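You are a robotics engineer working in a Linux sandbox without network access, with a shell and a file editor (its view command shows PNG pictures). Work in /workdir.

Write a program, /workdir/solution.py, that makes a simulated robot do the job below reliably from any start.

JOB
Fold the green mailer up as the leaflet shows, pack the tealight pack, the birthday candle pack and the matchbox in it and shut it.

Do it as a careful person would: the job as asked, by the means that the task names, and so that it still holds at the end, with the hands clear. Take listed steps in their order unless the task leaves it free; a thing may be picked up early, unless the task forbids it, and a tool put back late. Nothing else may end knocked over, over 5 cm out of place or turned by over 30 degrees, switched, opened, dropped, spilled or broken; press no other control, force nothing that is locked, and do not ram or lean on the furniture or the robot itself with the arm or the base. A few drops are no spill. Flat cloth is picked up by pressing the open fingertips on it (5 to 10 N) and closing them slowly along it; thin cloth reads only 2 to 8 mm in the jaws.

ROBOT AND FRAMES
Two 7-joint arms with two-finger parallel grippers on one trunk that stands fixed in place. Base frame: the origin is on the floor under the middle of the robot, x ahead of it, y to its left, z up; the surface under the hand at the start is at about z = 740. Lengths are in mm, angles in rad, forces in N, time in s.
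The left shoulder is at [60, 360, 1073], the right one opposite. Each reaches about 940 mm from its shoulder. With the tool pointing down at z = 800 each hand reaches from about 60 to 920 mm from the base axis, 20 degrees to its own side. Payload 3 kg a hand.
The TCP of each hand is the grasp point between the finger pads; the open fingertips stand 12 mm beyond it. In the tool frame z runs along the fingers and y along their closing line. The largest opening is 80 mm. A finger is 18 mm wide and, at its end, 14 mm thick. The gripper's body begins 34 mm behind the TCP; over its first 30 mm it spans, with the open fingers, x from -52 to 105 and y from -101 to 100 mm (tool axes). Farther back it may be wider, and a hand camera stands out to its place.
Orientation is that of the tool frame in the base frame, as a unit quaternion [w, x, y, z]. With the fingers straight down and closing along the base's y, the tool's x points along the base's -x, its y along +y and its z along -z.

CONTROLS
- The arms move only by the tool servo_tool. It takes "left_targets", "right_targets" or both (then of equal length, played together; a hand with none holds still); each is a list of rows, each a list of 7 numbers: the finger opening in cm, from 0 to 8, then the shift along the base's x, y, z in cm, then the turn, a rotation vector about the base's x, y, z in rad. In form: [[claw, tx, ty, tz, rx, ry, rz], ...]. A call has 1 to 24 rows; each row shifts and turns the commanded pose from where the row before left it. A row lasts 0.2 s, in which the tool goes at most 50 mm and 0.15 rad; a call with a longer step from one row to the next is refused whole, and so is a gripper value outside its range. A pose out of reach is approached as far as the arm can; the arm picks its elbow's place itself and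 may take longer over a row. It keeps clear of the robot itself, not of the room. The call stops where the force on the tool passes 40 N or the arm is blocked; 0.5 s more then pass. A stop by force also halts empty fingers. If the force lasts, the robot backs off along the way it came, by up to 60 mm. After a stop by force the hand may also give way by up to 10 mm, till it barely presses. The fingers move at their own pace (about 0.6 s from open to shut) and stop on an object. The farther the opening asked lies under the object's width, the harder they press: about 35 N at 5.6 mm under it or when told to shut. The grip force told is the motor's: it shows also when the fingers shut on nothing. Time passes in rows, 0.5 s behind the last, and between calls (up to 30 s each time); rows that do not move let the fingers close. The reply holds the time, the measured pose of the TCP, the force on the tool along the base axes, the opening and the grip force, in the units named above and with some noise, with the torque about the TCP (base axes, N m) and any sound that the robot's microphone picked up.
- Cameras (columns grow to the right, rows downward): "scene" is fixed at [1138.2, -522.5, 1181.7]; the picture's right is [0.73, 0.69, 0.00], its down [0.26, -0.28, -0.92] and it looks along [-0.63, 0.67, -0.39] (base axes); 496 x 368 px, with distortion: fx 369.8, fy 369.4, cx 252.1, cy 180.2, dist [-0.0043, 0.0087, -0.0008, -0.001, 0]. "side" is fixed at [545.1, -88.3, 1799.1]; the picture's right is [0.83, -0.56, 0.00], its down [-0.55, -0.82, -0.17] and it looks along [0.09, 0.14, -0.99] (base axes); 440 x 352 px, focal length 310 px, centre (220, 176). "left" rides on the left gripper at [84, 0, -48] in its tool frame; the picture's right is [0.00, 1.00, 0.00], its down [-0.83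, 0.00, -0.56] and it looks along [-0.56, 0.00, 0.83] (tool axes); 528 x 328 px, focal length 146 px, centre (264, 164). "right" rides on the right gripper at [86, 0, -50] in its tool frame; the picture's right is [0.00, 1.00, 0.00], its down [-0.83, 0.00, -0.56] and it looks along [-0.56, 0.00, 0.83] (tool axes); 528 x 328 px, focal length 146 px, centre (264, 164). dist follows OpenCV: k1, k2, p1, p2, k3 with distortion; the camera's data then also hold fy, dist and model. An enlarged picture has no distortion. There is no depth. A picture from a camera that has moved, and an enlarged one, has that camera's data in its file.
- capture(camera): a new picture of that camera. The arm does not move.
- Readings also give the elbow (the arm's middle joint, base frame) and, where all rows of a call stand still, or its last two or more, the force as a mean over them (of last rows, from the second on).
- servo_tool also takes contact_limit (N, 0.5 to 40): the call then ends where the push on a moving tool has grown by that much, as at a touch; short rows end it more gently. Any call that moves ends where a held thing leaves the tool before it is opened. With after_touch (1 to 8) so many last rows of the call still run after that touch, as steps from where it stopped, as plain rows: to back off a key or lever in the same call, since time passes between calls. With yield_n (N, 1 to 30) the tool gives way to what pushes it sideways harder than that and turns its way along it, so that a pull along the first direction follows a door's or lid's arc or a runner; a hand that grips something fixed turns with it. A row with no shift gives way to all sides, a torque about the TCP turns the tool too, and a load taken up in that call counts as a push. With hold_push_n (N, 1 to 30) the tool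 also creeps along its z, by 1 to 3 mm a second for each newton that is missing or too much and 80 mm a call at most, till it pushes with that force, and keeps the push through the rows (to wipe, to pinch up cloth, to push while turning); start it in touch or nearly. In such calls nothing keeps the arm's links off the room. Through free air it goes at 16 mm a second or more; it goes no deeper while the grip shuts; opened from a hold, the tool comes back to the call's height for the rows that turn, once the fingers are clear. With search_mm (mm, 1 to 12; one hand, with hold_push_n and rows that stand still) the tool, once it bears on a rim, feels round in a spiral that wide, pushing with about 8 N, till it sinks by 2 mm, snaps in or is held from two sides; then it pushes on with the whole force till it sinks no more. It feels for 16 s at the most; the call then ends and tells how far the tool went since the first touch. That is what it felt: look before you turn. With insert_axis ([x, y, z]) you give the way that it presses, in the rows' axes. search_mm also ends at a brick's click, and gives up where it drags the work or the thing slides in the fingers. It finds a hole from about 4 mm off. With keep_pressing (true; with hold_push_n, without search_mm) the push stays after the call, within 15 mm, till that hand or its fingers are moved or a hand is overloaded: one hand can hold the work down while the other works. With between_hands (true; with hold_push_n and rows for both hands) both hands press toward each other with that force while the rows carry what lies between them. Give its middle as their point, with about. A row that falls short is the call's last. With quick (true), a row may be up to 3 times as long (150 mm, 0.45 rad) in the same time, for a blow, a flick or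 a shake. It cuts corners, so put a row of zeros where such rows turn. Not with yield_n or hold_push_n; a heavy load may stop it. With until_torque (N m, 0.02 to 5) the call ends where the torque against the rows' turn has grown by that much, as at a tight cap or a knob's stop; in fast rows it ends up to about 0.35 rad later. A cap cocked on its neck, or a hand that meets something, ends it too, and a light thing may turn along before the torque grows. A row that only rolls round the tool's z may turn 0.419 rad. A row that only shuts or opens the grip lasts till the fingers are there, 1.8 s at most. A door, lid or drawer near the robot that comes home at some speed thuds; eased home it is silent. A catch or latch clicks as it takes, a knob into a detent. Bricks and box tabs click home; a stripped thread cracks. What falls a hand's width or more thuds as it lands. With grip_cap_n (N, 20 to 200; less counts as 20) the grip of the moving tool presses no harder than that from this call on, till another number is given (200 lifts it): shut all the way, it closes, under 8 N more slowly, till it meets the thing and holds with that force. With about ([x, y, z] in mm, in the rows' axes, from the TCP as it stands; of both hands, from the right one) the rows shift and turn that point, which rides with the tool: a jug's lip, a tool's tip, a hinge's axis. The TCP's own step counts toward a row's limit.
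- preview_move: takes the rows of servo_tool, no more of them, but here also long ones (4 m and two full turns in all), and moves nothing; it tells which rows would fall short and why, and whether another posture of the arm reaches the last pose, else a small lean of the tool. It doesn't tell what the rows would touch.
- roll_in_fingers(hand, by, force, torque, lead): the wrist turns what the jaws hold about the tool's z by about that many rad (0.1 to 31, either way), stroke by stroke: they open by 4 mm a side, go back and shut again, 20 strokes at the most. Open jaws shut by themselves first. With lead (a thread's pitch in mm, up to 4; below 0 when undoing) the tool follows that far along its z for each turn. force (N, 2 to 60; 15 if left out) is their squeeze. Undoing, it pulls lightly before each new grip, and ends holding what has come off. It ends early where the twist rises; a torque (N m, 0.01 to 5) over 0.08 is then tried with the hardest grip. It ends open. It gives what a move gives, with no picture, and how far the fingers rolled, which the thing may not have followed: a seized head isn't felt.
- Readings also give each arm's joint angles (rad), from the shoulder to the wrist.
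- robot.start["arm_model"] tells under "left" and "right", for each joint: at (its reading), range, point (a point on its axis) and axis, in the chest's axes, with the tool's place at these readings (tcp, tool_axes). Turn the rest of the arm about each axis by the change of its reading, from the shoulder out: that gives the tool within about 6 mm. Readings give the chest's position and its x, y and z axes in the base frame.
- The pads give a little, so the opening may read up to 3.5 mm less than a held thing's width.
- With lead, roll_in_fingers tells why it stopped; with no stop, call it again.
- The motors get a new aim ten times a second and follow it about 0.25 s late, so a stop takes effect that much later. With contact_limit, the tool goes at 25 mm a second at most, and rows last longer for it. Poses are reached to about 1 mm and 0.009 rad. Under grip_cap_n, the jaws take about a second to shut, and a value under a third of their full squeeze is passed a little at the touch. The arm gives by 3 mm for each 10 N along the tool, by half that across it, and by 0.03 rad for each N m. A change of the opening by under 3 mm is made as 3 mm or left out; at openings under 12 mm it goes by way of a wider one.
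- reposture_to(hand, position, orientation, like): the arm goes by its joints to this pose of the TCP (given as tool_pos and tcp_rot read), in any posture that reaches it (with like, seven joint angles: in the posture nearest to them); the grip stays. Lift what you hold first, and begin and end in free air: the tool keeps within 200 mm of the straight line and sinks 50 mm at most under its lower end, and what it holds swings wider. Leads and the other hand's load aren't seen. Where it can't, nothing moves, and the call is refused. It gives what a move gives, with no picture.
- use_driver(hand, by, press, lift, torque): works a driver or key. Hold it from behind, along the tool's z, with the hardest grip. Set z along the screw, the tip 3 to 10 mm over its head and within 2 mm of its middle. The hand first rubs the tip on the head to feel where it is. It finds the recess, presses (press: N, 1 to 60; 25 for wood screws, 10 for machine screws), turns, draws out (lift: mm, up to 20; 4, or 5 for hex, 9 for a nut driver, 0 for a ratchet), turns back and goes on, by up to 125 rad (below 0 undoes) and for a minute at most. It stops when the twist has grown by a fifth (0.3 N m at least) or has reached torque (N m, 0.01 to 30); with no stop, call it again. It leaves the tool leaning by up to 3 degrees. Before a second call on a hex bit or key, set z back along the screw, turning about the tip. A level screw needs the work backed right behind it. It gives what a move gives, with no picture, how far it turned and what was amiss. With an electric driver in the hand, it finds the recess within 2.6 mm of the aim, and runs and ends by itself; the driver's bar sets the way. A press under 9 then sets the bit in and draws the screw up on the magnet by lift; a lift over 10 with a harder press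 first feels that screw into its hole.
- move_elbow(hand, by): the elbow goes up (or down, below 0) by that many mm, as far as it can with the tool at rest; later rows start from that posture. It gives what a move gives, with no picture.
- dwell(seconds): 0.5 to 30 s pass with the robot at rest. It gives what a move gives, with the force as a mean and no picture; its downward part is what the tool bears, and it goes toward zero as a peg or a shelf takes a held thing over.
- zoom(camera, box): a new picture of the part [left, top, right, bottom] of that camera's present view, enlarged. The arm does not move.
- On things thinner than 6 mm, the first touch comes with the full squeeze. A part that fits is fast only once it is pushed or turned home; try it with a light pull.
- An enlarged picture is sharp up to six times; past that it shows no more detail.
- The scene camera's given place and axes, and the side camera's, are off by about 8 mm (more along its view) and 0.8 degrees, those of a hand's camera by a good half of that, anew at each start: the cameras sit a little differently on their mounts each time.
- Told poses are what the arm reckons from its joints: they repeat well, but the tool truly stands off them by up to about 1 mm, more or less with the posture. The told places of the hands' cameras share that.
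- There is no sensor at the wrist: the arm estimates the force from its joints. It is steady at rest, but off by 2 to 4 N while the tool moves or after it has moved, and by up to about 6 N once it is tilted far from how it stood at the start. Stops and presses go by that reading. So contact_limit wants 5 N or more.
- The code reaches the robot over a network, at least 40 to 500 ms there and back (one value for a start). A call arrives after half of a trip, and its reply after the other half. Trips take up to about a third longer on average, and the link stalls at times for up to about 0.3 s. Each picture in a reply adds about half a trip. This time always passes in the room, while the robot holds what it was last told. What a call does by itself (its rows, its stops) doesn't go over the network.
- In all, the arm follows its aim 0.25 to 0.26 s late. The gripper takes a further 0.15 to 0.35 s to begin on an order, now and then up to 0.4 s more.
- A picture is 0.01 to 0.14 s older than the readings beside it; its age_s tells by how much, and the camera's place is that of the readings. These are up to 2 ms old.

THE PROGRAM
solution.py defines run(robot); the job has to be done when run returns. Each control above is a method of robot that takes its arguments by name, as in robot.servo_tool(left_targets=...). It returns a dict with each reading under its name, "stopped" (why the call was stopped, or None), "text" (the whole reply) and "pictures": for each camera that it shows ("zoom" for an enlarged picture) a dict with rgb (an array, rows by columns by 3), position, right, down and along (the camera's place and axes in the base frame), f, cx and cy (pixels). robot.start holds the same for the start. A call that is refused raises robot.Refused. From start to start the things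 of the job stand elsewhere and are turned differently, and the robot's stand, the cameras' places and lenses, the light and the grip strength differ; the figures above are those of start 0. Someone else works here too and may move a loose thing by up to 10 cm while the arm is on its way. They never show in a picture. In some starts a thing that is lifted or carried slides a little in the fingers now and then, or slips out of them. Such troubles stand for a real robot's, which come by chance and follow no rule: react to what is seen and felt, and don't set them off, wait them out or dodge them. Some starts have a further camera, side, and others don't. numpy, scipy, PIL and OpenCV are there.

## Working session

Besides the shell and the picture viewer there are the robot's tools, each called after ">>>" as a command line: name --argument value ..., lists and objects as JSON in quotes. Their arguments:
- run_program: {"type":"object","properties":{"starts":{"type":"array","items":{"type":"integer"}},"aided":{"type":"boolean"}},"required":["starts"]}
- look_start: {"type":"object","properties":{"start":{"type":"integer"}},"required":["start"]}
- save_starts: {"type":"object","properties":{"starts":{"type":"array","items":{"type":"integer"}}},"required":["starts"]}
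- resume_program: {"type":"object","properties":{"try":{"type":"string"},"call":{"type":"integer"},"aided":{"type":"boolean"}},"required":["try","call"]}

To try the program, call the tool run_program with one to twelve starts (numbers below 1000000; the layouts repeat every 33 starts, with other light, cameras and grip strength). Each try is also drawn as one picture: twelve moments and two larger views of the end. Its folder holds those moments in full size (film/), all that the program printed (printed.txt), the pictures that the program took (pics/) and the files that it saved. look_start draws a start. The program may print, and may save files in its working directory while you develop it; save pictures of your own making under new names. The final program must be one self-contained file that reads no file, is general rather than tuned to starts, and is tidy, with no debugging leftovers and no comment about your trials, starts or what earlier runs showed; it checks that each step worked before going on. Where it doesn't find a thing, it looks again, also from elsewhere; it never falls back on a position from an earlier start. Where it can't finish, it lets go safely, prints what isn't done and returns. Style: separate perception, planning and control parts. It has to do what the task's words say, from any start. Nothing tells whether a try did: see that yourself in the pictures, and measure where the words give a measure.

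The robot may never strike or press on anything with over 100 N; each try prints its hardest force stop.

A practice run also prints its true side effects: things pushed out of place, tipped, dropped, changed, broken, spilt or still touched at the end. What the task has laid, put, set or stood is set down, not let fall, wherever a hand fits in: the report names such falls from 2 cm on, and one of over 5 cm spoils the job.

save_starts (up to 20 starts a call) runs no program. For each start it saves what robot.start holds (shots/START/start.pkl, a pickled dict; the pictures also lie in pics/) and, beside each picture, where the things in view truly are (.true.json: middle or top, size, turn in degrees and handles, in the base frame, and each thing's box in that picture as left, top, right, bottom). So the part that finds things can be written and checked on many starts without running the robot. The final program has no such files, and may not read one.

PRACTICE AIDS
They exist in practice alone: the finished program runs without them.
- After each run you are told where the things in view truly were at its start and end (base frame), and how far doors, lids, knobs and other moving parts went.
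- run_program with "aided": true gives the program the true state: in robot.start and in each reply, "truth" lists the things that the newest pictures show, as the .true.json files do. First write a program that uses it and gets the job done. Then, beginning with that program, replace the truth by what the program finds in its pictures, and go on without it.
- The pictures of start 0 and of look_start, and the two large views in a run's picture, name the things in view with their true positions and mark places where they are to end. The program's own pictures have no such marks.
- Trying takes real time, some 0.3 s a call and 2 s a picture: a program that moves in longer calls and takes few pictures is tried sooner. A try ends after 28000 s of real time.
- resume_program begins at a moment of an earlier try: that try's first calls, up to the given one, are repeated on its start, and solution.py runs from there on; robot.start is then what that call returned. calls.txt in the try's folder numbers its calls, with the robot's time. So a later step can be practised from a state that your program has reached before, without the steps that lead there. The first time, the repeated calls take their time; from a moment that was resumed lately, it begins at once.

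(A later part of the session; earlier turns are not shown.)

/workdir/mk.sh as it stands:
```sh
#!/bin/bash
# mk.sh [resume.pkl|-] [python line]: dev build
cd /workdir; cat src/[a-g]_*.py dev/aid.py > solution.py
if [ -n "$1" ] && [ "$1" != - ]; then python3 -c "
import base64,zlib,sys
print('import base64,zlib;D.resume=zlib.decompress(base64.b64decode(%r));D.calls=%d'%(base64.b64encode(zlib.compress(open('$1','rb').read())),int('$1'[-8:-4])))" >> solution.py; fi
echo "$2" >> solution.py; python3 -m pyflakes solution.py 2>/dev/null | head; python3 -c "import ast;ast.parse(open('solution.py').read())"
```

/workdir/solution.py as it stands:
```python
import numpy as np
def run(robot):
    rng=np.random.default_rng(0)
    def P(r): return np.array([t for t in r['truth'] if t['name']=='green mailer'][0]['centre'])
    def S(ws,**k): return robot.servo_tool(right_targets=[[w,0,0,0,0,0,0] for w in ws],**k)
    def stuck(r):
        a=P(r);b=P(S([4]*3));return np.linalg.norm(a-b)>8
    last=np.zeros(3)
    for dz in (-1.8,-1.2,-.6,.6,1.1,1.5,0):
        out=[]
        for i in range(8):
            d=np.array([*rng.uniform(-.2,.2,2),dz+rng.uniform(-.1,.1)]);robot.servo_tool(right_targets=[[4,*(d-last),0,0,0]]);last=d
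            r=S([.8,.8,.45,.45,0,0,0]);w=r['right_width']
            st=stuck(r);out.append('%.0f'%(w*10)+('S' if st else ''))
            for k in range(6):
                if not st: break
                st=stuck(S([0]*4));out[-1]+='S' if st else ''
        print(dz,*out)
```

```bash
cd /workdir && ./mk.sh - && wc -l src/*.py && cat src/d_moves.py
```

```text
   236 src/a_geometry.py
   126 src/b_arm.py
   450 src/c_perception.py
   542 src/d_moves.py
   183 src/e_planner.py
   306 src/e_steps.py
   181 src/f_control.py
   266 src/g_job.py
  2290 total
# ------------------------------------------ planning: the moves of each step
# A step is a script for a working hand and a holding hand, written in the
# mailer frame for the side of positive x and mirrored for the other.

FIRM, GENTLE = 200, 20
Move = namedtuple("Move", "work hold step rest limit push grip spare dwell width free cue note",
                  defaults=((), (), 45.0, 0, None, None, FIRM, False, 0.0, None, False, None, None))
ARM_STIFFNESS = 3.0
TABS = 2
RIM, GRIP_DEPTH, CARRY_HEIGHT = 66.5, 11.0, 52.0
WALLS_UP = [{"front": 85, "back": 82, "lid": -12}]


class Script:
    def __init__(self, moves, states, penalty=0.0):
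        self.moves, self.states, self.penalty = moves, states, penalty

    def mirrored(self):
        moves = [m._replace(work=[p.mirrored() for p in m.work], hold=[p.mirrored() for p in m.hold]) for m in self.moves]
        return Script(moves, [{other_side(k): v for k, v in folds.items()} for folds in self.states], self.penalty)

    def on(self, side):
        return self if side == "+" else self.mirrored()

    def card(self):
        return np.vstack([mailer_points(folds)[::2] for folds in self.states])

    def paths(self):
        """Both hands' poses in step with each other, from cruising height down and up again."""
        paths = {role: [getattr(self.moves[0], role)[0]] for role in ("work", "hold") if getattr(self.moves[0], role)}
        for move in self.moves:
            for i in range(max(len(move.work), len(move.hold))):
                for role, path in paths.items():
                    poses = getattr(move, role)
                    path.append(poses[min(i, len(poses) - 1)] if poses else path[-1])
        paths = {role: [cruising(path[0])] + path[1:] + [cruising(path[-1])] for role, path in paths.items()}
        return {role: paths[role][:1] + path for role, path in subdivide(paths, 50, 0.25).items()}

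    def balls(self):
        return np.vstack([hand_balls(pose) for path in self.paths.values() for pose in path])

    def pressed(self):
        """The places where the holding hand bears on the table."""
        tips = np.vstack([hand_balls(pose)[[-6, -3], :3] for pose in self.paths.get("hold", [])] + [np.zeros((1, 3))])
        return tips[tips[:, 2] < 15]

    def misses_card(self):
        """Whether the working hand keeps off the mailer in the moves that may not touch it."""
        poses, last = [], self.paths["work"][0]
        for move in self.moves:
            if move.free:
                poses += subdivide({"work": [last, *move.work]}, 25, 0.2)["work"]
            last = move.work[-1] if move.work else last
        return not poses or clearance(np.vstack([hand_balls(pose) for pose in poses]), spatial.cKDTree(self.card)).min() > 10


CRUISE = 300.0


def lowest_point(pose):
    balls = hand_balls(pose)
    return (balls[:, 2] - balls[:, 3]).min()


def cruising(pose):
    """The pose lifted, in the mailer frame, over all that stands on the table."""
    return pose.moved(UP * max(0.0, CRUISE - lowest_point(pose)))


def spaced(first, last, step):
    return np.linspace(first, last, math.ceil(abs(last - first) / step) + 1)


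def downward(camera):
    """Fingers down, with the camera's side of the hand at this heading."""
    return turn("z", camera) @ np.diag([1.0, -1.0, -1.0])


def leaning(R, towards, degrees):
    return turn(heading(towards + 90), degrees) @ R


def placed(point, R, w, local=(0, 0, TIP)):
    """The pose that puts a point of the tool at a place."""
    return Pose(np.asarray(point, float) - R @ np.asarray(local, float), R, w)


def on_panel(folds, name, x, y, z=CARD / 2):
    return apply(panel_frames(folds)[name], (x, y, z))


def outer_face(point, push, camera, slope, w=0.0, overlap=0.0):
    """A finger's outer face at a point, facing the heading push and leaning back by slope."""
    R = leaning(downward(push + 90 * camera), push + 180, slope)
    return placed(point, R, w, (0, camera * (w / 2 + FINGER), TIP - overlap))


def poking(point, push, R):
    """The shut fingertips behind a point of a panel that they push along its normal push."""
    local = R.T @ push
    return placed(point - push * (9 * abs(local[0]) + FINGER * abs(local[1])), R, 0.0)


class Press:
    """Both open fingertips pressing card on the table; the wrist leans to the heading towards."""

    def __init__(self, x, y, towards, lean=38.0, newtons=14.0, w=80.0):
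        R = leaning(downward(towards + 180), towards, lean)
        self.touching = placed((x, y, CARD - 0.8), R, w, (-9 if lean > 0 else 9, 0, TIP))
        self.over = self.touching.moved(UP * 25)
        self.newtons = newtons

    def down(self):
        return [Move(hold=[self.touching.moved(UP * 5)], step=12),
                Move(hold=[self.touching.moved(-UP * self.newtons / ARM_STIFFNESS)], step=1.5)]

    def up(self):
        return [Move(hold=[self.touching.moved(UP * 3)], step=2), Move(hold=[self.over], step=10)]


class WallGrip:
    """Jaws round a wall, which they hold upright and press on the table; grip gives their pose
    for an angle of the wall and an opening."""

    def __init__(self, grip, angle, newtons=9.0):
        self.grip, self.angle, self.sink = grip, angle, UP * newtons / ARM_STIFFNESS
        self.over = grip(angle, 40).backed(75)

    def down(self):
        return [Move(hold=[self.grip(self.angle, 40)], step=12), Move(hold=[self.grip(self.angle, 0)], rest=4),
                Move(hold=[self.grip(self.angle, 0).moved(-self.sink / 2), self.grip(90, 0).moved(-self.sink)], step=3)]

    def up(self):
        return [Move(hold=[self.grip(90, 0)]), Move(hold=[self.grip(90, 40)], rest=3),
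                Move(hold=[self.grip(90, 40).backed(75)], step=15)]


class Pinch:
    """Jaws round a panel, where it stands."""

    def __init__(self, grip):
        self.grip = grip
        self.over = grip.opened(60).backed(45)

    def down(self):
        return [Move(hold=[self.grip.opened(60)], step=12), Move(hold=[self.grip], rest=4), Move(hold=[self.grip.moved(-UP)])]

    def up(self):
        return [Move(hold=[self.grip.opened(60)], rest=3), Move(hold=[self.over], step=15)]


def front_grip(folds, x, lean, camera):
    return WallGrip(lambda angle, w: pinching({"front": angle}, "front", x, -116, 270 - lean, camera, w), folds["front"])


def ear_grip(folds, elevation):
    """Holds the back wall by its ear of negative x, as long as that is not turned in."""
    return WallGrip(lambda angle, w: pinching({"back": angle}, "back_ear+", 127, 98, elevation, -1, w).mirrored(),
                    folds["back"], 12.0)


class Flap:
    """A finger's outer face working a flap that lies on the table and points to the heading out."""

    def __init__(self, x, y, out, length, camera, w=80.0):
        self.hinge, self.out, self.length, self.camera, self.w = np.array([x, y, 0.0]), out, length, camera, w

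    def finger(self, angle, radius, slope, feed=0.0, overlap=0.0):
        c, s = cos_sin(angle)
        point = self.hinge + heading(self.out) * (radius * c + CARD / 2 * s - feed) + UP * (CARD / 2 * (1 - c) + radius * s)
        return outer_face(point, self.out + 180, self.camera, slope, self.w, overlap)

    def at(self, angle, slid=5.0):
        """The finger pushing the flap, once that is off the table."""
        if angle >= 90:
            return self.finger(angle, self.length - 11, 0, slid)
        return self.finger(angle, self.length, ramp(angle, (10, 0), (42, 6), (60, 10), (90, 0)), slid,
                           ramp(angle, (10, 6), (20, 11)))

    def lift(self, top, slid=5.0):
        """The finger bears on the cut edge and takes it up by friction, then pushes on to the angle top."""
        apart = self.finger(0, self.length + 7, -1)
        arc = [self.finger(a, self.length - ramp(a, (0, 4), (42, 3)), ramp(a, (0, -1), (6, 0), (42, 6)),
                           ramp(a, (0, 0), (6, 3), (42, 7))) for a in range(0, 43, 2)]
        onward = [self.finger(a, self.length, ramp(a, (42, 6), (60, 10), (90, 0)), ramp(a, (42, 9), (75, slid)),
                              ramp(a, (42, 2), (85, 11))) if a < 90 else self.at(a, slid)
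                  for a in spaced(50, top, 10)]
        return [Move(work=[apart.moved(UP * 6)], step=12),
                Move(work=[apart, self.finger(0, self.length + 1, -1), self.finger(0, self.length - 2, -1)], step=3.5),
                Move(work=arc[:5], step=1.0, rest=3), Move(work=arc[5:], step=3.5, note="caught"),
                Move(work=onward, step=10)]

    def over(self):
        return self.finger(0, self.length + 7, -1).moved(UP * 25)


def pinching(folds, name, x, y, elevation, camera, w):
    """Jaws round a side panel at a point of the flat blank; the wrist lies outward, turned towards the lid."""
    to_wrist, side = heading(elevation), heading(elevation + 90 * camera)
    R = np.c_[side, np.cross(-to_wrist, side), -to_wrist]
    return Pose(np.array([x, y, CARD / 2]), R, w).under(panel_frames(folds)[name])


def flap_holder(x=-195.0):
    """Holds the blank by the flat side flap of negative x, clear of the walls and the lid."""
    return Press(x, 0, 180, 30, 16)


def base_holder(x):
    """Holds the box by its base, close behind the front wall."""
    return Press(x, -25, 90, -10, 16)


def held(hold, first, moves, entry=None):
    """The moves of the working hand, from the pose first on, while the other hand holds the card down."""
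    approach = [entry, first] if entry else [first]
    return [Move(work=approach, hold=[hold.over]), *hold.down(), *moves, *hold.up()]


def fold_front(folds):
    """Lifts the front wall and bends it far over, so that it springs back to upright. The holding
    hand starts on the base and then makes room."""
    scripts = []
    for y, lean in ((125, 30), (150, 15)):
        for side, camera in itertools.product((side for side in "+-" if folds["wing" + side] < 30), (1, -1)):
            wall, near, far = Flap(28, -59, 270, 64.4, camera), Press(28, 45, 90, 30), Press(28, y, 90, lean)
            moves = [Move(work=[wall.over()], hold=[near.over]), *near.down(), *wall.lift(62),
                     Move(work=[wall.at(45), wall.at(30, -8)], step=8), *near.up(), Move(hold=[far.over]), *far.down(),
                     Move(work=[wall.at(a) for a in spaced(30, 154, 10)], step=8, dwell=7.0, note="pushed"),
                     Move(work=[wall.at(a) for a in (130, 110, 90, 65)] + [wall.at(65).moved((0, -12, 15))], step=14),
                     *far.up()]
            scripts.append(Script(moves, [{"front": 90, "wing-": folds[other_side("wing" + side)]}]).on(side))
    return scripts


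def slide(folds, way):
    """Takes the mailer by its front wall, or by a raised wing while that wall lies flat, and slides it
    through the places of way, given in its own frame."""
    if folds["front"] > 40:
        grips = [pinching(folds, "front", x, -112, 270 - lean, camera, 0.0)
                 for x, lean in ((30, 0), (-30, 0), (30, -25), (-30, 25)) for camera in (1, -1)]
    else:
        grips = [pinching({"wing+": 72}, "wing+", 115, 198, elevation, camera, 0.0).on(side)
                 for side in "+-" if folds["wing" + side] > 45 for elevation in (0, 25, -20) for camera in (1, -1)]
    scripts = []
    for grip in grips:
        last = grip.under(way[-1])
        moves = [Move(work=[grip.opened(40).backed(45)]), Move(work=[grip.opened(40)], step=12), Move(work=[grip], rest=4),
                 Move(work=[grip.under(place) for place in way], step=12, rest=2, note="slid"),
                 Move(work=[last.opened(40)], rest=3), Move(work=[last.opened(40).backed(45)], step=15)]
        scripts.append(Script(moves, [folds]))
    return scripts


def stand_wing(side):
    """Lifts a wing of the lid off the table, to serve as a handle for the back wall."""
    scripts = []
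    for hold in (Press(-50, 185, 225, 38), Press(-60, 200, 180, 38), Press(-50, 170, 270, 38)):
        for camera in (1, -1):
            wing = Flap(77, 202, 0, 53.8, camera)
            moves = wing.lift(125)
            moves[-1] = moves[-1]._replace(note="pushed")
            moves.append(Move(work=[wing.at(90), wing.at(50), wing.at(50).moved((12, 0, 10))], step=12))
            scripts.append(Script(held(hold, wing.over(), moves), [{"front": 85, "wing+": 90}]).on(side))
    return scripts


def fold_back(side, folds):
    """Swings the back wall far over by the lid's wing; the lid is bent back, so that it stays out of the way."""
    def grip(back, lid, wing, w=0.0):
        return pinching({"back": back, "lid": lid, "wing+": wing}, "wing+", 115, 200, elevation, camera, w)

    def swung(back):
        lid = ramp(back, (0, 0), (30, -5), (105, -26), (155, -42))
        return grip(back, lid, ramp(back, (0, 74), (40, 60), (100, 30)))

    first = max(folds["back"], 0)
    found = first, folds["lid"], max(folds["wing" + side], ramp(first, (0, 72), (25, 0)))
    scripts = []
    hold = base_holder(-32)
    for elevation, camera in ((30, -1), (15, -1), (15, 1)):
        moves = [Move(work=[grip(*found, 50).backed(45)], hold=[hold.over]), *hold.down(),
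                 Move(work=[grip(*found, 50)], step=12), Move(work=[grip(*found)], rest=5, width=CARD, note="gripped"),
                 Move(work=[swung(back) for back in spaced(first, 116, 8)], step=12, rest=2, note="upright"), *hold.up(),
                 Move(hold=[hold.over.moved((0, 0, 50)), hold.over.moved((-40, -70, 110))], step=20, note="left"),
                 Move(work=[swung(back) for back in spaced(122, 152, 6)], step=8, dwell=7.0, note="pushed"),
                 Move(work=[grip(back, ramp(back, (90, -15), (155, -42)), 30) for back in spaced(145, 90, 10)], step=12),
                 Move(work=[grip(90, -15, 30, 50)], rest=4), Move(work=[grip(90, -15, 30, 50).backed(50)], step=15)]
        scripts.append(Script(moves, [{"front": 85}]).on(side))
    return scripts


EAR_POKES = {  # by the ear's angle: the heading of the wrist and its lean
    "front": [((0, -30, 35), (90, -30, 35), (125, -28, 28))],
    "back": [((0, -5, 41), (20, -5, 40), (40, -5, 35), (60, -15, 25), (80, -38, 15), (100, -48, 15), (125, -68, 15))],
}


def fold_ear(wall, side, folds, first):
    """Turns an ear of an upright wall in, and far enough for it to stay in. The fingertips keep to one
    spot on the ear, for any sliding would tip the wall."""
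    name, sign = wall + "_ear+", 1 if wall == "back" else -1
    found = folds[wall] if first or wall == "back" else 90
    most = 131 if first and wall == "front" else 140

    def poke(ear):
        towards, lean = (np.interp(ear, *np.array(style).T[[0, k]]) for k in (1, 2))
        T = panel_frames({wall: ramp(ear, (10, found), (70, max(found, 87))), name: ear})[name]
        return poking(apply(T, (132.5, sign * 91, 0)), T[:3, 2], leaning(downward(towards), towards, lean))

    holds = [flap_holder(x) for x in (-170, -205)] if first else [front_grip(folds, -60, 40, camera) for camera in (-1, 1)]
    scripts = []
    for style in EAR_POKES[wall]:
        behind = poke(0).moved((2, 20 * sign, 0))
        moves = [Move(work=[behind], step=20), Move(work=[poke(ear) for ear in spaced(0, most, 9)], step=9, dwell=6.0, note="pushed"),
                 Move(work=[poke(ear) for ear in (120, 105, 90, 78, 66)] + [poke(66).backed(40)], step=14)]
        scripts += [Script(held(hold, behind.moved((35, 0, 35)), moves), WALLS_UP).on(side) for hold in holds]
    return scripts


def raise_side(side, folds):
    """Stands the tip of a side flap up as a handle, and carries the outer wall up by it."""
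    def grip(outer, w=0.0):
        inner = ramp(outer, (0, 56), (20, 46), (88, 15))
        return pinching({"outer+": outer, "top+": 8, "inner+": inner}, "inner+", 211, 0, 0, -1, w)

    flap = Flap(160, 0, 0, 62, 1)
    moves = flap.lift(95) + [
        Move(work=[flap.at(70), flap.at(40).moved((10, 0, 0)), flap.at(40).moved((10, 0, 35))], step=12),
        Move(work=[grip(0, 70).backed(45)]), Move(work=[grip(0, 70)], step=12), Move(work=[grip(0)], rest=4),
        Move(work=[grip(outer) for outer in spaced(0, 88, 8)], step=10, dwell=4.0, note="carried"),
        Move(work=[grip(outer) for outer in (75, 65, 55)], step=12), Move(work=[grip(55, 50)], rest=3),
        Move(work=[grip(55, 50).backed(45)], step=15)]
    return [Script(held(front_grip(folds, -60, 40, camera), flap.over(), moves), WALLS_UP).on(side)
            for camera in (-1, 1)]


def roll_side(side, folds, first):
    """Rolls a raised side flap over the ears. One finger bends the inner wall over and down while the
    other backs the outer wall; the palm flattens the wall's top, and the jaws bring the tabs to their slots."""
    def astride(z, slope, w, x=90.3):
        return placed((x, 0, z), leaning(downward(270), 0, slope), w, (0, -w / 2, TIP))

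    def upright(z, w):
        return Pose(np.array([84.5, 0.0, z]), downward(270), w)

    def pressing(w, newtons, rest, **more):
        return Move(work=[upright(35, w)], push=newtons, rest=rest, **more)

    flatten = [pressing(34, 4.0, 8), pressing(34, 24.0, 23, dwell=6.0, note="flat"), pressing(34, 4.0, 10), pressing(20, 4.0, 4),
               pressing(0, 3.0, 10, note="shut"), pressing(0, 18.0, 8, grip=GENTLE), pressing(0, 28.0, 23, grip=GENTLE)]
    seat = pressing(14, 20.0, 15, dwell=2.0, note="seated")
    again = [move._replace(spare=True) for move in flatten] + [seat]
    moves = [
        Move(work=[astride(38, 35, 60, 120)], step=10),
        Move(work=[astride(37, 35, 60)], step=6, note="backed"),
        Move(work=[astride(35, 28, 56), astride(32, 20, 52), astride(30, 10, 47), astride(29, 0, 42)], step=4, note="over"),
        Move(work=[astride(29, 0, w) for w in range(38, 13, -4)], rest=2, note="closing"),
        Move(work=[upright(39, 14)], step=2), pressing(14, 14.0, 8), *flatten, seat, *again, *again,
        Move(work=[upright(42, 26)], rest=3), Move(work=[upright(90, 26), upright(110, 26).moved((80, -60, 0))], step=12)]
    holds = [ear_grip(folds, elevation) for elevation in (55, 60)] if first else [
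        front_grip(folds, -60, 40, camera) for camera in (-1, 1)]
    return [Script(held(hold, astride(38, 35, 60, 250), moves), WALLS_UP).on(side) for hold in holds]


def walled(folds):
    """The fold angles of the box with all four walls done."""
    return {**folds, **side_folds("+"), **side_folds("-")}


def pack_grip(size, flip, lean, offset):
    """The open jaws round the top of a pack's long sides, in the pack's frame."""
    point = heading(flip) * offset + UP * (size[2] - GRIP_DEPTH)
    return placed(point, leaning(downward(flip), flip, lean), size[1] + 14)


def at_level(pose, z):
    return Pose(np.array([*pose.p[:2], z]), pose.R, pose.w)


def carry(width, entry, taking, way, leaving):
    """Takes a pack at the pose taking, carries it along the way and lets it go at the pose leaving."""
    holding = {"grip": GENTLE, "width": width}
    over = at_level(leaving, way[-1].p[2])
    return [Move(work=entry + [taking.moved(UP * 80)], free=True),
            Move(work=[taking.moved(UP * (GRIP_DEPTH + 6))], step=20, free=True, cue="aim"),
            Move(work=[taking.moved(UP * (GRIP_DEPTH + 5))], step=5), Move(work=[taking], step=5, limit=10.0),
            Move(work=[taking.opened(0)], rest=7, **holding),
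            Move(work=[at_level(taking, CARRY_HEIGHT).opened(0)], step=15, cue="lifted", **holding),
            Move(work=[at_level(way[0], CARRY_HEIGHT).opened(0)], step=20, free=True, **holding),
            Move(work=[pose.opened(0) for pose in way + [over]], step=15, cue="check load", **holding),
            Move(work=[over.opened(0)], step=10, **holding),
            Move(work=[leaving.opened(0)], step=10, limit=10.0, **holding),
            Move(work=[leaving.opened(width + 6)], rest=3, grip=GENTLE),
            Move(work=[over.opened(width + 6)], step=15)]


def stow(size, origin, slot, folds):
    """Carries a pack round the lid and over the front wall to its slot in the box. There the hand's camera is
    over the front wall, and the palm stays over the rim."""
    side = math.copysign(1, origin[0, 3])
    scripts = []
    for gate, lean, flip in itertools.product(((190 * side, -40), (230 * side, -70), (110 * side, -160)), (0, 6), (0, 180)):
        grip = pack_grip(size, flip, lean, slot[1] + 12)
        taking = grip.under(origin)
        leaving = grip.under(rigid(turn("z", 270 - flip), slot))
        leaving = at_level(leaving, max(leaving.p[2], RIM + 2.5 + 0.4 * lean - PALM))
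        way = [Pose(np.array([*p, RIM + 32]), leaving.R, 0.0) for p in (gate, leaving.p[:2] - (0, 35))]
        entry = [Pose(np.array([*gate, RIM + 90]), taking.R, taking.w)]
        scripts.append(Script(carry(size[1], entry, taking, way, leaving), [folds], lean / 100))
    return scripts


def set_aside(size, origin, goal, folds):
    """Carries a pack to another place on the table."""
    scripts = []
    for lean, flip in itertools.product((0, 8), (0, 180)):
        grip = pack_grip(size, flip, lean, 0)
        leaving = grip.under(goal).moved(UP * 2)
        scripts.append(Script(carry(size[1], [], grip.under(origin), [at_level(leaving, CARRY_HEIGHT)], leaving), [folds]))
    return scripts


def drag(size, origin, shift, headings, folds):
    """Presses the shut fingertips on a pack and draws it over the table; the wrist leans to one of the headings."""
    scripts = []
    for lean, towards, roll in itertools.product((20, 35, 48), headings, (0, 180)):
        R = leaning(downward(towards + roll), towards, lean)
        touching = placed(origin[:3, 3] + UP * size[2], R, 0.0, (-9 if roll else 9, 0, TIP))
        pressing = touching.moved(-UP * 7 / ARM_STIFFNESS)
        moves = [Move(work=[touching.moved(heading(towards) * 90 + UP * 130), touching.moved(UP * 40)], free=True),
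                 Move(work=[touching.moved(UP * 7)], step=15, cue="aim"),
                 Move(work=[touching.moved(UP * 6)], step=15), Move(work=[pressing], step=2, rest=2, cue="lifted"),
                 Move(work=[pressing.moved(shift)], step=8, rest=2, free=True),
                 Move(work=[touching.moved(shift + UP * 30)], step=10),
                 Move(work=[cruising(touching.moved(shift + heading(towards) * 40))], free=True)]
        scripts.append(Script(moves, [folds]))
    return scripts


def fold_wing(side, folds):
    """Bends a wing of the lid far over, while the other hand holds the lid by the tuck flap."""
    lid = {name: folds[name] for name in ("back", "lid", "tuck")}
    first = min(folds["wing" + side], 60) - 10

    def poke(wing):
        T = panel_frames({**lid, "wing+": wing})["wing+"]
        towards = ramp(wing, (0, 15), (60, -15), (120, -45), (153, -55))
        return poking(apply(T, (123, 201, 0)), T[:3, 2], leaning(downward(towards), towards, lean))

    scripts = []
    for (x, elevation, lean), camera in itertools.product(((-15, 110, 40), (-45, 130, 40), (-45, 130, 28)), (1, -1)):
        hold, behind = Pinch(pinching(lid, "tuck", x, 286, elevation, camera, 0.0)), poke(first - 20)
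        moves = [Move(work=[behind], step=15),
                 Move(work=[poke(wing) for wing in spaced(first, 153, 9)], step=9, dwell=6.0, note="pushed"),
                 Move(work=[poke(wing) for wing in (130, 110, 90, 70)] + [poke(70).backed(40)], step=14)]
        scripts.append(Script(held(hold, behind.backed(50), moves), [walled(lid)]).on(side))
    return scripts


def bend_tuck(folds):
    """Takes the tuck flap by its edge and turns it over; the lid leans back meanwhile, to spare the wrist."""
    def grip(tuck, w=0.0):
        lid = ramp(tuck, (folds["tuck"], folds["lid"]), (40, -20), (120, -42))
        return pinching({"back": folds["back"], "lid": lid, "tuck": tuck}, "tuck", 0, 287, elevation, camera, w)

    scripts = []
    for elevation, camera in itertools.product((90, 70, 110), (1, -1)):
        moves = [Move(work=[grip(folds["tuck"], 60).backed(50)]), Move(work=[grip(folds["tuck"], 60)], step=12),
                 Move(work=[grip(folds["tuck"])], rest=4, width=CARD),
                 Move(work=[grip(tuck) for tuck in spaced(folds["tuck"], 120, 8)], step=10, dwell=6.0, note="turned"),
                 Move(work=[grip(tuck) for tuck in (105, 90, 70)], step=12), Move(work=[grip(70, 50)], rest=3),
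                 Move(work=[grip(70, 50).backed(45)], step=15)]
        scripts.append(Script(moves, [walled(folds)]))
    return scripts


def shut_lid(folds):
    """Takes the lid and the tuck flap between the fingertips like a roof, creases the flap, lowers both
    till the flap's edge is behind the front wall, and presses the lid home with the rear finger.
    While the lid stands steep, the palm bears on the ridge and keeps the box from sliding."""
    def spots(lid, tuck, front=48.0, rear=48.0):
        frames = panel_frames({"back": 90, "lid": lid, "tuck": tuck})
        return apply(frames["tuck"], (0, 238.6 + front, 0)), apply(frames["lid"], (0, 238.6 - rear, 0))

    def finger(point, rear, tilt, w):
        return placed(point, leaning(downward(90 + 90 * camera), 270, tilt), w, (0, rear * camera * w / 2, TIP))

    def roof(*state):
        front, rear = spots(*state)
        _, run, rise = rear - front
        return finger(front, -1, math.degrees(math.atan2(rise, run)), math.hypot(run, rise))

    def lowered(lid):
        return roof(lid, ramp(lid, (0, 157), (30, 150), (55, 119), (70, 107)), ramp(lid, (38, 48), (56, 33), (70, 30)))

    def pressing(lid, tilt, w):
        return finger(spots(lid, 0)[1], 1, tilt, w).moved(UP * FINGER * cos_sin(max(0, -tilt))[1])

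    def from_upright():
        found, bent = min(folds["lid"] + folds["back"] - 90, 0), min(folds["tuck"], 110)
        creasing = max(found, -14)
        down = [finger(spots(ramp(tuck, (bent, found), (145, creasing)), tuck, ramp(tuck, (100, 35), (145, 40)))[0], -1,
                       ramp(tuck, (125, 0), (145, creasing)), ramp(tuck, (125, 72), (145, 50))) for tuck in spaced(bent, 145, 7)]
        crease = [roof(creasing, *state) for state in ((147, 40, 34), (152, 41, 37), (158, 42, 40), (158, 48.5, 47))]
        return [Move(work=[down[0].moved(UP * 25)]), Move(work=down, step=6), Move(work=crease, step=3, rest=2, dwell=6.0),
                Move(work=[lowered(lid) for lid in spaced(creasing + 3, 38, 3)], step=6),
                Move(work=[lowered(lid) for lid in spaced(38, 56, 3)], step=5)]

    def from_half_open():
        lid = min(folds["lid"], 56)
        astride = roof(folds["lid"], folds["tuck"], ramp(lid, (38, 48), (56, 33)))
        return [Move(work=[astride.opened(80).backed(45)]), Move(work=[astride.opened(80)], step=8),
                Move(work=[astride.opened(w) for w in spaced(80, astride.w, 5)] + [astride.towards(lowered(lid), 0.5)], step=4),
                Move(work=[lowered(lid) for lid in spaced(lid, 56, 3)], step=4, rest=2)]

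    def tucking():
        return [Move(work=[lowered(lid) for lid in spaced(56, 70, 2)], step=3, limit=15.0, note="in"),
                Move(work=[pressing(70, 16, w) for w in spaced(lowered(70).w, 66, 4)], step=4, rest=2),
                Move(work=[pressing(lid, ramp(lid, (70, 16), (76, 0), (88, -16)), 66) for lid in spaced(70, 88, 2)],
                     step=4, limit=20.0, note="low"),
                Move(work=[pressing(88, -16, w) for w in spaced(66, 22, 4)], step=4, rest=2),
                Move(work=[pressing(88, tilt, 22) for tilt in spaced(-16, 0, 4)], step=4)]

    scripts = []
    for camera in (1, -1):
        shut = pressing(90, 0, 22)
        if folds["lid"] > 66:
            moves = [Move(work=[shut.moved(UP * 65)]), Move(work=[shut.moved(UP * 3)], step=3, limit=20.0)]
        else:
            moves = (from_half_open() if folds["lid"] > 20 else from_upright()) + tucking()
        moves += [Move(work=[shut], push=16.0, rest=12), Move(work=[shut], push=29.0, rest=15, dwell=6.0, note="shut"),
                  Move(work=[shut.moved(UP * 2), shut.moved(UP * 12)], step=2), Move(work=[shut.moved(UP * 40)], step=10)]
        scripts.append(Script(moves, [walled(folds)]))
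    return scripts
```

```bash
cd /workdir && cat src/e_steps.py
```

```text
# ------------------------------------- planning: the steps and where to do them

Step = namedtuple("Step", "name scripts result done pack slot", defaults=(None, None, None))
SLOTS = dict(zip(PACKS, ((-24, 3, CARD), (24, 3, CARD), (24, -4, CARD + PACKS[1].size[2]))))
SHOULDERS = np.array([(60.0, 360.0), (60.0, -360.0)])
EASY_REACH, FULL_REACH = 750.0, 800.0
ROBOT_STAND = np.array([(165.0, y, TABLE_Z) for y in range(-520, 521, 15)])
FAIR_SCORE, GOOD_SCORE = 0.4, 0.6
PLACES_TRIED = 60


class World(namedtuple("World", "mailer packs packed table fixed")):
    """The state of the mailer, of each pack outside it, and in its own frame of each pack within it;
    the table's outline, and points all over the things that must stay where they are."""

    @property
    def frame(self):
        return frame_of(self.mailer)

    @property
    def place(self):
        return np.array([self.mailer[key] for key in ("x", "y", "yaw")])

    def changed(self, changes):
        return self._replace(mailer={**self.mailer, **changes})

    def placed(self, place):
        return self.changed(dict(zip(("x", "y", "yaw"), place)))

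    def lies_as_in(self, other):
        """Whether the mailer and the packs on the table lie as they do in another world."""
        return same_place(self.mailer, other.mailer, 6, 3) and all(
            pack in other.packs and same_place(state, other.packs[pack], 7, 360) for pack, state in self.packs.items())

    def without(self, *packs):
        return self._replace(packs={pack: state for pack, state in self.packs.items() if pack not in packs})

    def with_pack(self, pack, state):
        """The world with a pack seen in this state, on the table or in the box."""
        T = np.linalg.inv(self.frame) @ frame_of(state)
        packed = {other: there for other, there in self.packed.items() if other != pack}
        if state["z"] > 0:
            there = {"x": T[0, 3], "y": T[1, 3], "z": T[2, 3], "yaw": yaw_of(T)}
            return self.without(pack)._replace(packed={**packed, pack: there})
        return self._replace(packs={**self.packs, pack: state}, packed=packed)

    def pack_areas(self, pack):
        """Where a pack may lie: the corners of an area, a test for its points, and the height there."""
        def within(cells):
            return inside(apply(self.frame, at_height(rectangle(-80, 80, -57, 57), 0))[:, :2], cells)

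        def free(cells):
            apart = spatial.cKDTree(np.vstack([self.fixed, ROBOT_STAND])[:, :2]).query(cells, distance_upper_bound=20)[0] > 20
            return apart & (inside(self.table, cells) > 0) & (within(cells) < -25)

        areas = [(*WORKSPACE, free, 0.0)]
        if all(is_latched(self.mailer, side) for side in "+-"):
            floors = {CARD} | {there["z"] + other.size[2] for other, there in self.packed.items() if other != pack}
            areas += [(self.place[:2] - 160, self.place[:2] + 160, lambda cells: within(cells) > 12, z) for z in floors]
        return areas

    def origin(self, pack):
        """A pack's frame in the mailer frame."""
        return np.linalg.inv(self.frame) @ frame_of(self.packs[pack])

    def room(self, *more):
        points = [self.fixed, ROBOT_STAND, *more] + [pack_points(pack, state) for pack, state in self.packs.items()]
        return Room(self.table, spatial.cKDTree(np.vstack(points)))


def pack_points(pack, state):
    rim = along_outline(footprint(pack.size), 6)
    top = np.vstack([rim, within_outline(footprint(pack.size), 12)])
    return apply(frame_of(state), np.vstack([at_height(rim, 2), at_height(top, pack.size[2])]))


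def front_steps():
    return [Step("stand the front wall up", lambda world: fold_front(world.mailer), {"front": 85}, lambda f: f["front"] > 70)]


def back_steps(side):
    wing = "wing" + side
    return [Step("stand a wing up", lambda world: stand_wing(side), {wing: 63}, lambda f: f[wing] > 45 or f["back"] > 25),
            Step("stand the back wall up", lambda world: fold_back(side, world.mailer), {"back": 79, "lid": -11, wing: 47},
                 lambda f: f["back"] > 60)]


def side_steps(side, folds):
    outer, top, inner, wing = (name + side for name in ("outer", "top", "inner", "wing"))
    first = not latched_folds(folds)

    def ear_step(wall):
        ear = wall + "_ear" + side
        brushed = {wing: max(folds[wing], 72)} if wall == "back" and folds[wing] > 30 else {}
        return Step(f"turn the {ear} in", lambda world: fold_ear(wall, side, world.mailer, first), {ear: 78, **brushed},
                    lambda f: f[ear] > 35 or f[outer] > 30)

    rolled = {**side_folds(side), "front": 89, "back": 89}
    return [ear_step("back"), ear_step("front"),
            Step(f"raise the side{side}", lambda world: raise_side(side, world.mailer), {outer: 45, top: 12, inner: 33},
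                 lambda f: f[outer] > 30),
            Step(f"roll the side{side} in", lambda world: roll_side(side, world.mailer, first), rolled,
                 lambda f: is_latched(f, side))]


def pack_step(pack):
    return Step("pack the " + pack.name, lambda world: stow(pack.size, world.origin(pack), SLOTS[pack], world.mailer), {},
                lambda f: False, pack, SLOTS[pack])


def lid_steps():
    def wing_step(side):
        return Step(f"fold the wing{side}", lambda world: fold_wing(side, world.mailer), {"wing" + side: 89},
                    lambda f: f["wing" + side] > 83 or f["tuck"] > 42)

    return [wing_step("+"), wing_step("-"),
            Step("fold the tuck flap", lambda world: bend_tuck(world.mailer), {"tuck": 60, "lid": -19}, lambda f: f["tuck"] > 42),
            Step("shut the lid", lambda world: shut_lid(world.mailer), {"lid": 91, "tuck": 92},
                 lambda f: f["lid"] > 84 and f["tuck"] > 70)]


def undone(world, steps):
    return [step for step in steps if not step.done(world.mailer)]


def next_stage(world):
    """The ways to go on: lists of steps, each to be done without moving the mailer in between."""
    floor = [pack for pack in PACKS[:2] if pack in world.packs]
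    for choices in ([front_steps()], [back_steps(side) for side in "+-"], [side_steps(side, world.mailer) for side in "+-"],
                    [[pack_step(pack)] for pack in floor or world.packs], [lid_steps()]):
        ways = list(filter(None, (undone(world, steps) for steps in choices)))
        if ways:
            return [way for way in ways if len(way) == min(map(len, ways))]
    return []


def has_handle(folds):
    return folds["front"] > 40 or max(folds["wing+"], folds["wing-"]) > 45


def reach_of(points):
    return np.linalg.norm(np.asarray(points)[..., None, :2] - SHOULDERS, axis=-1).min(-1)


Layout = namedtuple("Layout", "way legs plans score")


class Arranger:
    """Finds where the mailer must lie for the next steps, how to slide it there, and where to put packs aside."""

    def __init__(self, planner, world, now):
        self.planner, self.world, self.now = planner, world, now
        self.room = world.room()
        self.card = mailer_points(world.mailer)
        self.card = self.card[self.card[:, 2] < 270]
        self.feet = at_height(rectangle(-80, 80, -50, 50) + [(0, 130 if world.mailer["back"] < 45 else 0)], 0)
        self.margins = np.minimum(self.margins_at(world.place) - 2, (16, 6))

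    def margins_at(self, place):
        frame = on_table(*place)
        return np.array([self.room.obstacles.query(apply(frame, self.card), distance_upper_bound=40)[0].min(),
                         inside(self.world.table, apply(frame, self.feet)).min()])

    def free(self, place):
        return (self.margins_at(place) >= self.margins).all()

    def places(self):
        """Places for the mailer, the most promising first: ahead of the robot with the lid away from it, and near."""
        grid = np.array(list(itertools.product(range(410, 690, 25), range(-330, 331, 30), range(-170, 11, 12))), float)
        askew = wrap(grid[:, 2] + 90 - np.degrees(np.arctan2(grid[:, 1], grid[:, 0])))
        away = np.linalg.norm(grid[:, :2] - self.world.place[:2], axis=1)
        cost = ((np.hypot(grid[:, 0], grid[:, 1]) - 570) / 50) ** 2 + (grid[:, 1] / 110) ** 2 + (askew / 20) ** 2 + away / 100
        spacing, tried = np.array([40, 45, 18]), np.zeros((0, 3))
        for place in grid[np.argsort(cost)[:2500]]:
            if not (np.abs(tried - place) < spacing).all(1).any() and self.free(place):
                tried = np.vstack([tried, place])
                yield place

    def slideways(self, goal):
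        """Free ways for the mailer to a place, as rows of places."""
        start = self.world.place
        turned = wrap(goal[2] - start[2])
        for angle in (turned, turned - math.copysign(360, turned))[:2 if abs(turned) > 100 else 1]:
            change = np.array([*(goal - start)[:2], angle])
            for shifted, part, aside in itertools.product((0.5, 0.1, 0.9), (0.5, 0.1, 0.9), (0, 50, -50)):
                stops = [start, start + change * (shifted, shifted, part) + (aside, aside / 2, 0), start + change]
                way = np.vstack([np.linspace(a, b, 2 + int(np.linalg.norm((b - a) / (15, 15, 4))))[1:]
                                 for a, b in zip(stops, stops[1:])])
                if all(self.free(place) for place in way[::-1]):
                    yield way
                    break

    def legs(self, way):
        """The way cut into parts that one grip each can do, or None."""
        for count in (1, 2, 3, 4):
            legs, world = np.array_split(way, count), self.world
            for leg in legs:
                if not len(leg) or not self.planner.choose(slide_step("", leg).scripts(world), world.frame, self.room, self.now, 0.3):
                    break
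                world = world.placed(leg[-1])
            else:
                return legs
        return None

    def plans_at(self, steps, place, wanted):
        """Plans for all steps with the mailer at a place, or None where one scores no more than wanted."""
        world, plans = self.world.placed(place), []
        for step in steps:
            plan = self.planner.choose(step.scripts(world), world.frame, world.without(step.pack).room(), self.now, GOOD_SCORE)
            if not plan or plan.score <= wanted:
                return None
            plans.append(plan)
            world = world.changed(step.result)
        return plans

    def layout(self, ways):
        """The first good layout for one of the ways to go on, else the best of those tried, or None."""
        best = None
        elsewhere = itertools.islice(self.places(), PLACES_TRIED if has_handle(self.world.mailer) else 0)
        for i, place in enumerate(itertools.chain([self.world.place], elsewhere)):
            for way in ways:
                plans = self.plans_at(way, place, best.score + 0.1 * bool(i) if best else 0.0)
                legs = plans and next(filter(None, map(self.legs, self.slideways(place))), None) if i else []
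                if plans and legs is not None:
                    best = Layout(way, legs, plans, min(plan.score for plan in plans))
                    if best.score > (GOOD_SCORE if i else FAIR_SCORE):
                        return best
        return best

    def taken_by(self, layout):
        """Points that the mailer and the hands pass close over the table in a layout."""
        places = np.vstack([self.world.place] + layout.legs)
        balls = np.vstack([plan.script.balls for plan in layout.plans])
        low = balls[balls[:, 2] - balls[:, 3] < 25, :3] * (1, 1, 0)
        return np.vstack([apply(on_table(*place), self.card) for place in places] + [apply(on_table(*places[-1]), low)])


def slide_step(name, leg):
    def scripts(world):
        return slide(world.mailer, [np.linalg.inv(world.frame) @ on_table(*place) for place in leg])

    return Step("slide the mailer to " + name, scripts, dict(zip(("x", "y", "yaw"), leg[-1])))


def free_spots(world, pack, taken):
    """Spots for a pack within easy reach and off the points taken, the nearest first,
    and for each whether the pack can be drawn there over the table."""
    others, card = world.without(pack), apply(world.frame, mailer_points(world.mailer))
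    here = frame_of(world.packs[pack])[:2, 3]
    near, busy = others.room(card).obstacles, others.room(card, taken).obstacles
    spots = here + within_outline(rectangle(-360, 360, -360, 360), 20)
    spots = spots[(inside(world.table, spots) > 45) & (reach_of(spots) < EASY_REACH) & (reach_of(spots) > 400)]
    points = pack_points(pack, world.packs[pack])[::2] - (*here, 0)
    gaps = busy.query(points + at_height(spots, 0)[:, None], distance_upper_bound=60)[0].min(1)
    order = np.argsort(np.linalg.norm(spots - here, axis=1) - 8 * np.minimum(gaps, 42))
    least = min(8.0, near.query(points + (*here, 0))[0].min() - 1)
    found = []
    for spot in spots[order][gaps[order] > 26]:
        if len(found) < 4 and all(np.linalg.norm(spot - other) > 50 for other, _ in found):
            way = at_height(np.linspace(here, spot, 12), 0)
            found.append((spot, near.query(points + way[:, None])[0].min() > least))
    return found


def removal_step(pack, taken=None):
    """Moves a pack off the points taken or, without those, to where it is easy to take."""
    def scripts(world):
        state, origin = world.packs[pack], world.origin(pack)
        surroundings = apply(world.frame, at_height(within_outline(rectangle(-165, 165, -130, 190), 15), 2))
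        headings = [math.degrees(math.atan2(y - state["y"], x - state["x"])) - world.mailer["yaw"] for x, y in SHOULDERS]
        for spot, clear in free_spots(world, pack, surroundings if taken is None else taken):
            goal = np.linalg.inv(world.frame) @ on_table(*spot, state["yaw"])
            if reach_of(frame_of(state)[:3, 3]) < FULL_REACH:
                yield from set_aside(pack.size, origin, goal, world.mailer)
            if clear:
                yield from drag(pack.size, origin, goal[:3, 3] - origin[:3, 3], headings, world.mailer)

    return Step("move the " + pack.name, scripts, {}, pack=pack)


def next_step(planner, world, now):
    """What to do next: a step of the job, or one that makes room for it; None when all is done."""
    ways = next_stage(world)
    if not ways:
        return None
    arranger = Arranger(planner, world, now)
    wanted = [way[0].pack for way in ways if way[0].pack]
    far = [pack for pack in wanted if reach_of(frame_of(world.packs[pack])[:3, 3]) > FULL_REACH]
    near = [way for way in ways if way[0].pack not in far]
    layout = arranger.layout(near) if near else None
    if (not layout or layout.score < GOOD_SCORE) and not has_handle(world.mailer):
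        handle = arranger.layout([back_steps(side)[:1] for side in "+-"])
        layout = max(filter(None, (layout, handle)), key=lambda option: option.score, default=None)
    if not layout or layout.score < FAIR_SCORE:
        spare = [pack for pack in world.packs if pack not in wanted]
        roomy = Arranger(planner, world.without(*spare), now).layout(near) if near and spare else None
        removals = [] if layout else [removal_step(pack) for pack in wanted]
        if roomy and (not layout or roomy.score > layout.score + 0.1):
            taken = arranger.taken_by(roomy)
            tree = spatial.cKDTree(taken)
            spare.sort(key=lambda pack: tree.query(pack_points(pack, world.packs[pack]))[0].min())
            removals = [removal_step(pack, taken) for pack in spare] + removals
        layout = next(filter(None, (arranger.layout([[step]]) for step in removals)), layout)
    if not layout:
        raise Failure("found no way to " + ways[0][0].name)
    return slide_step(layout.way[0].name, layout.legs[0]) if layout.legs else layout.way[0]
```

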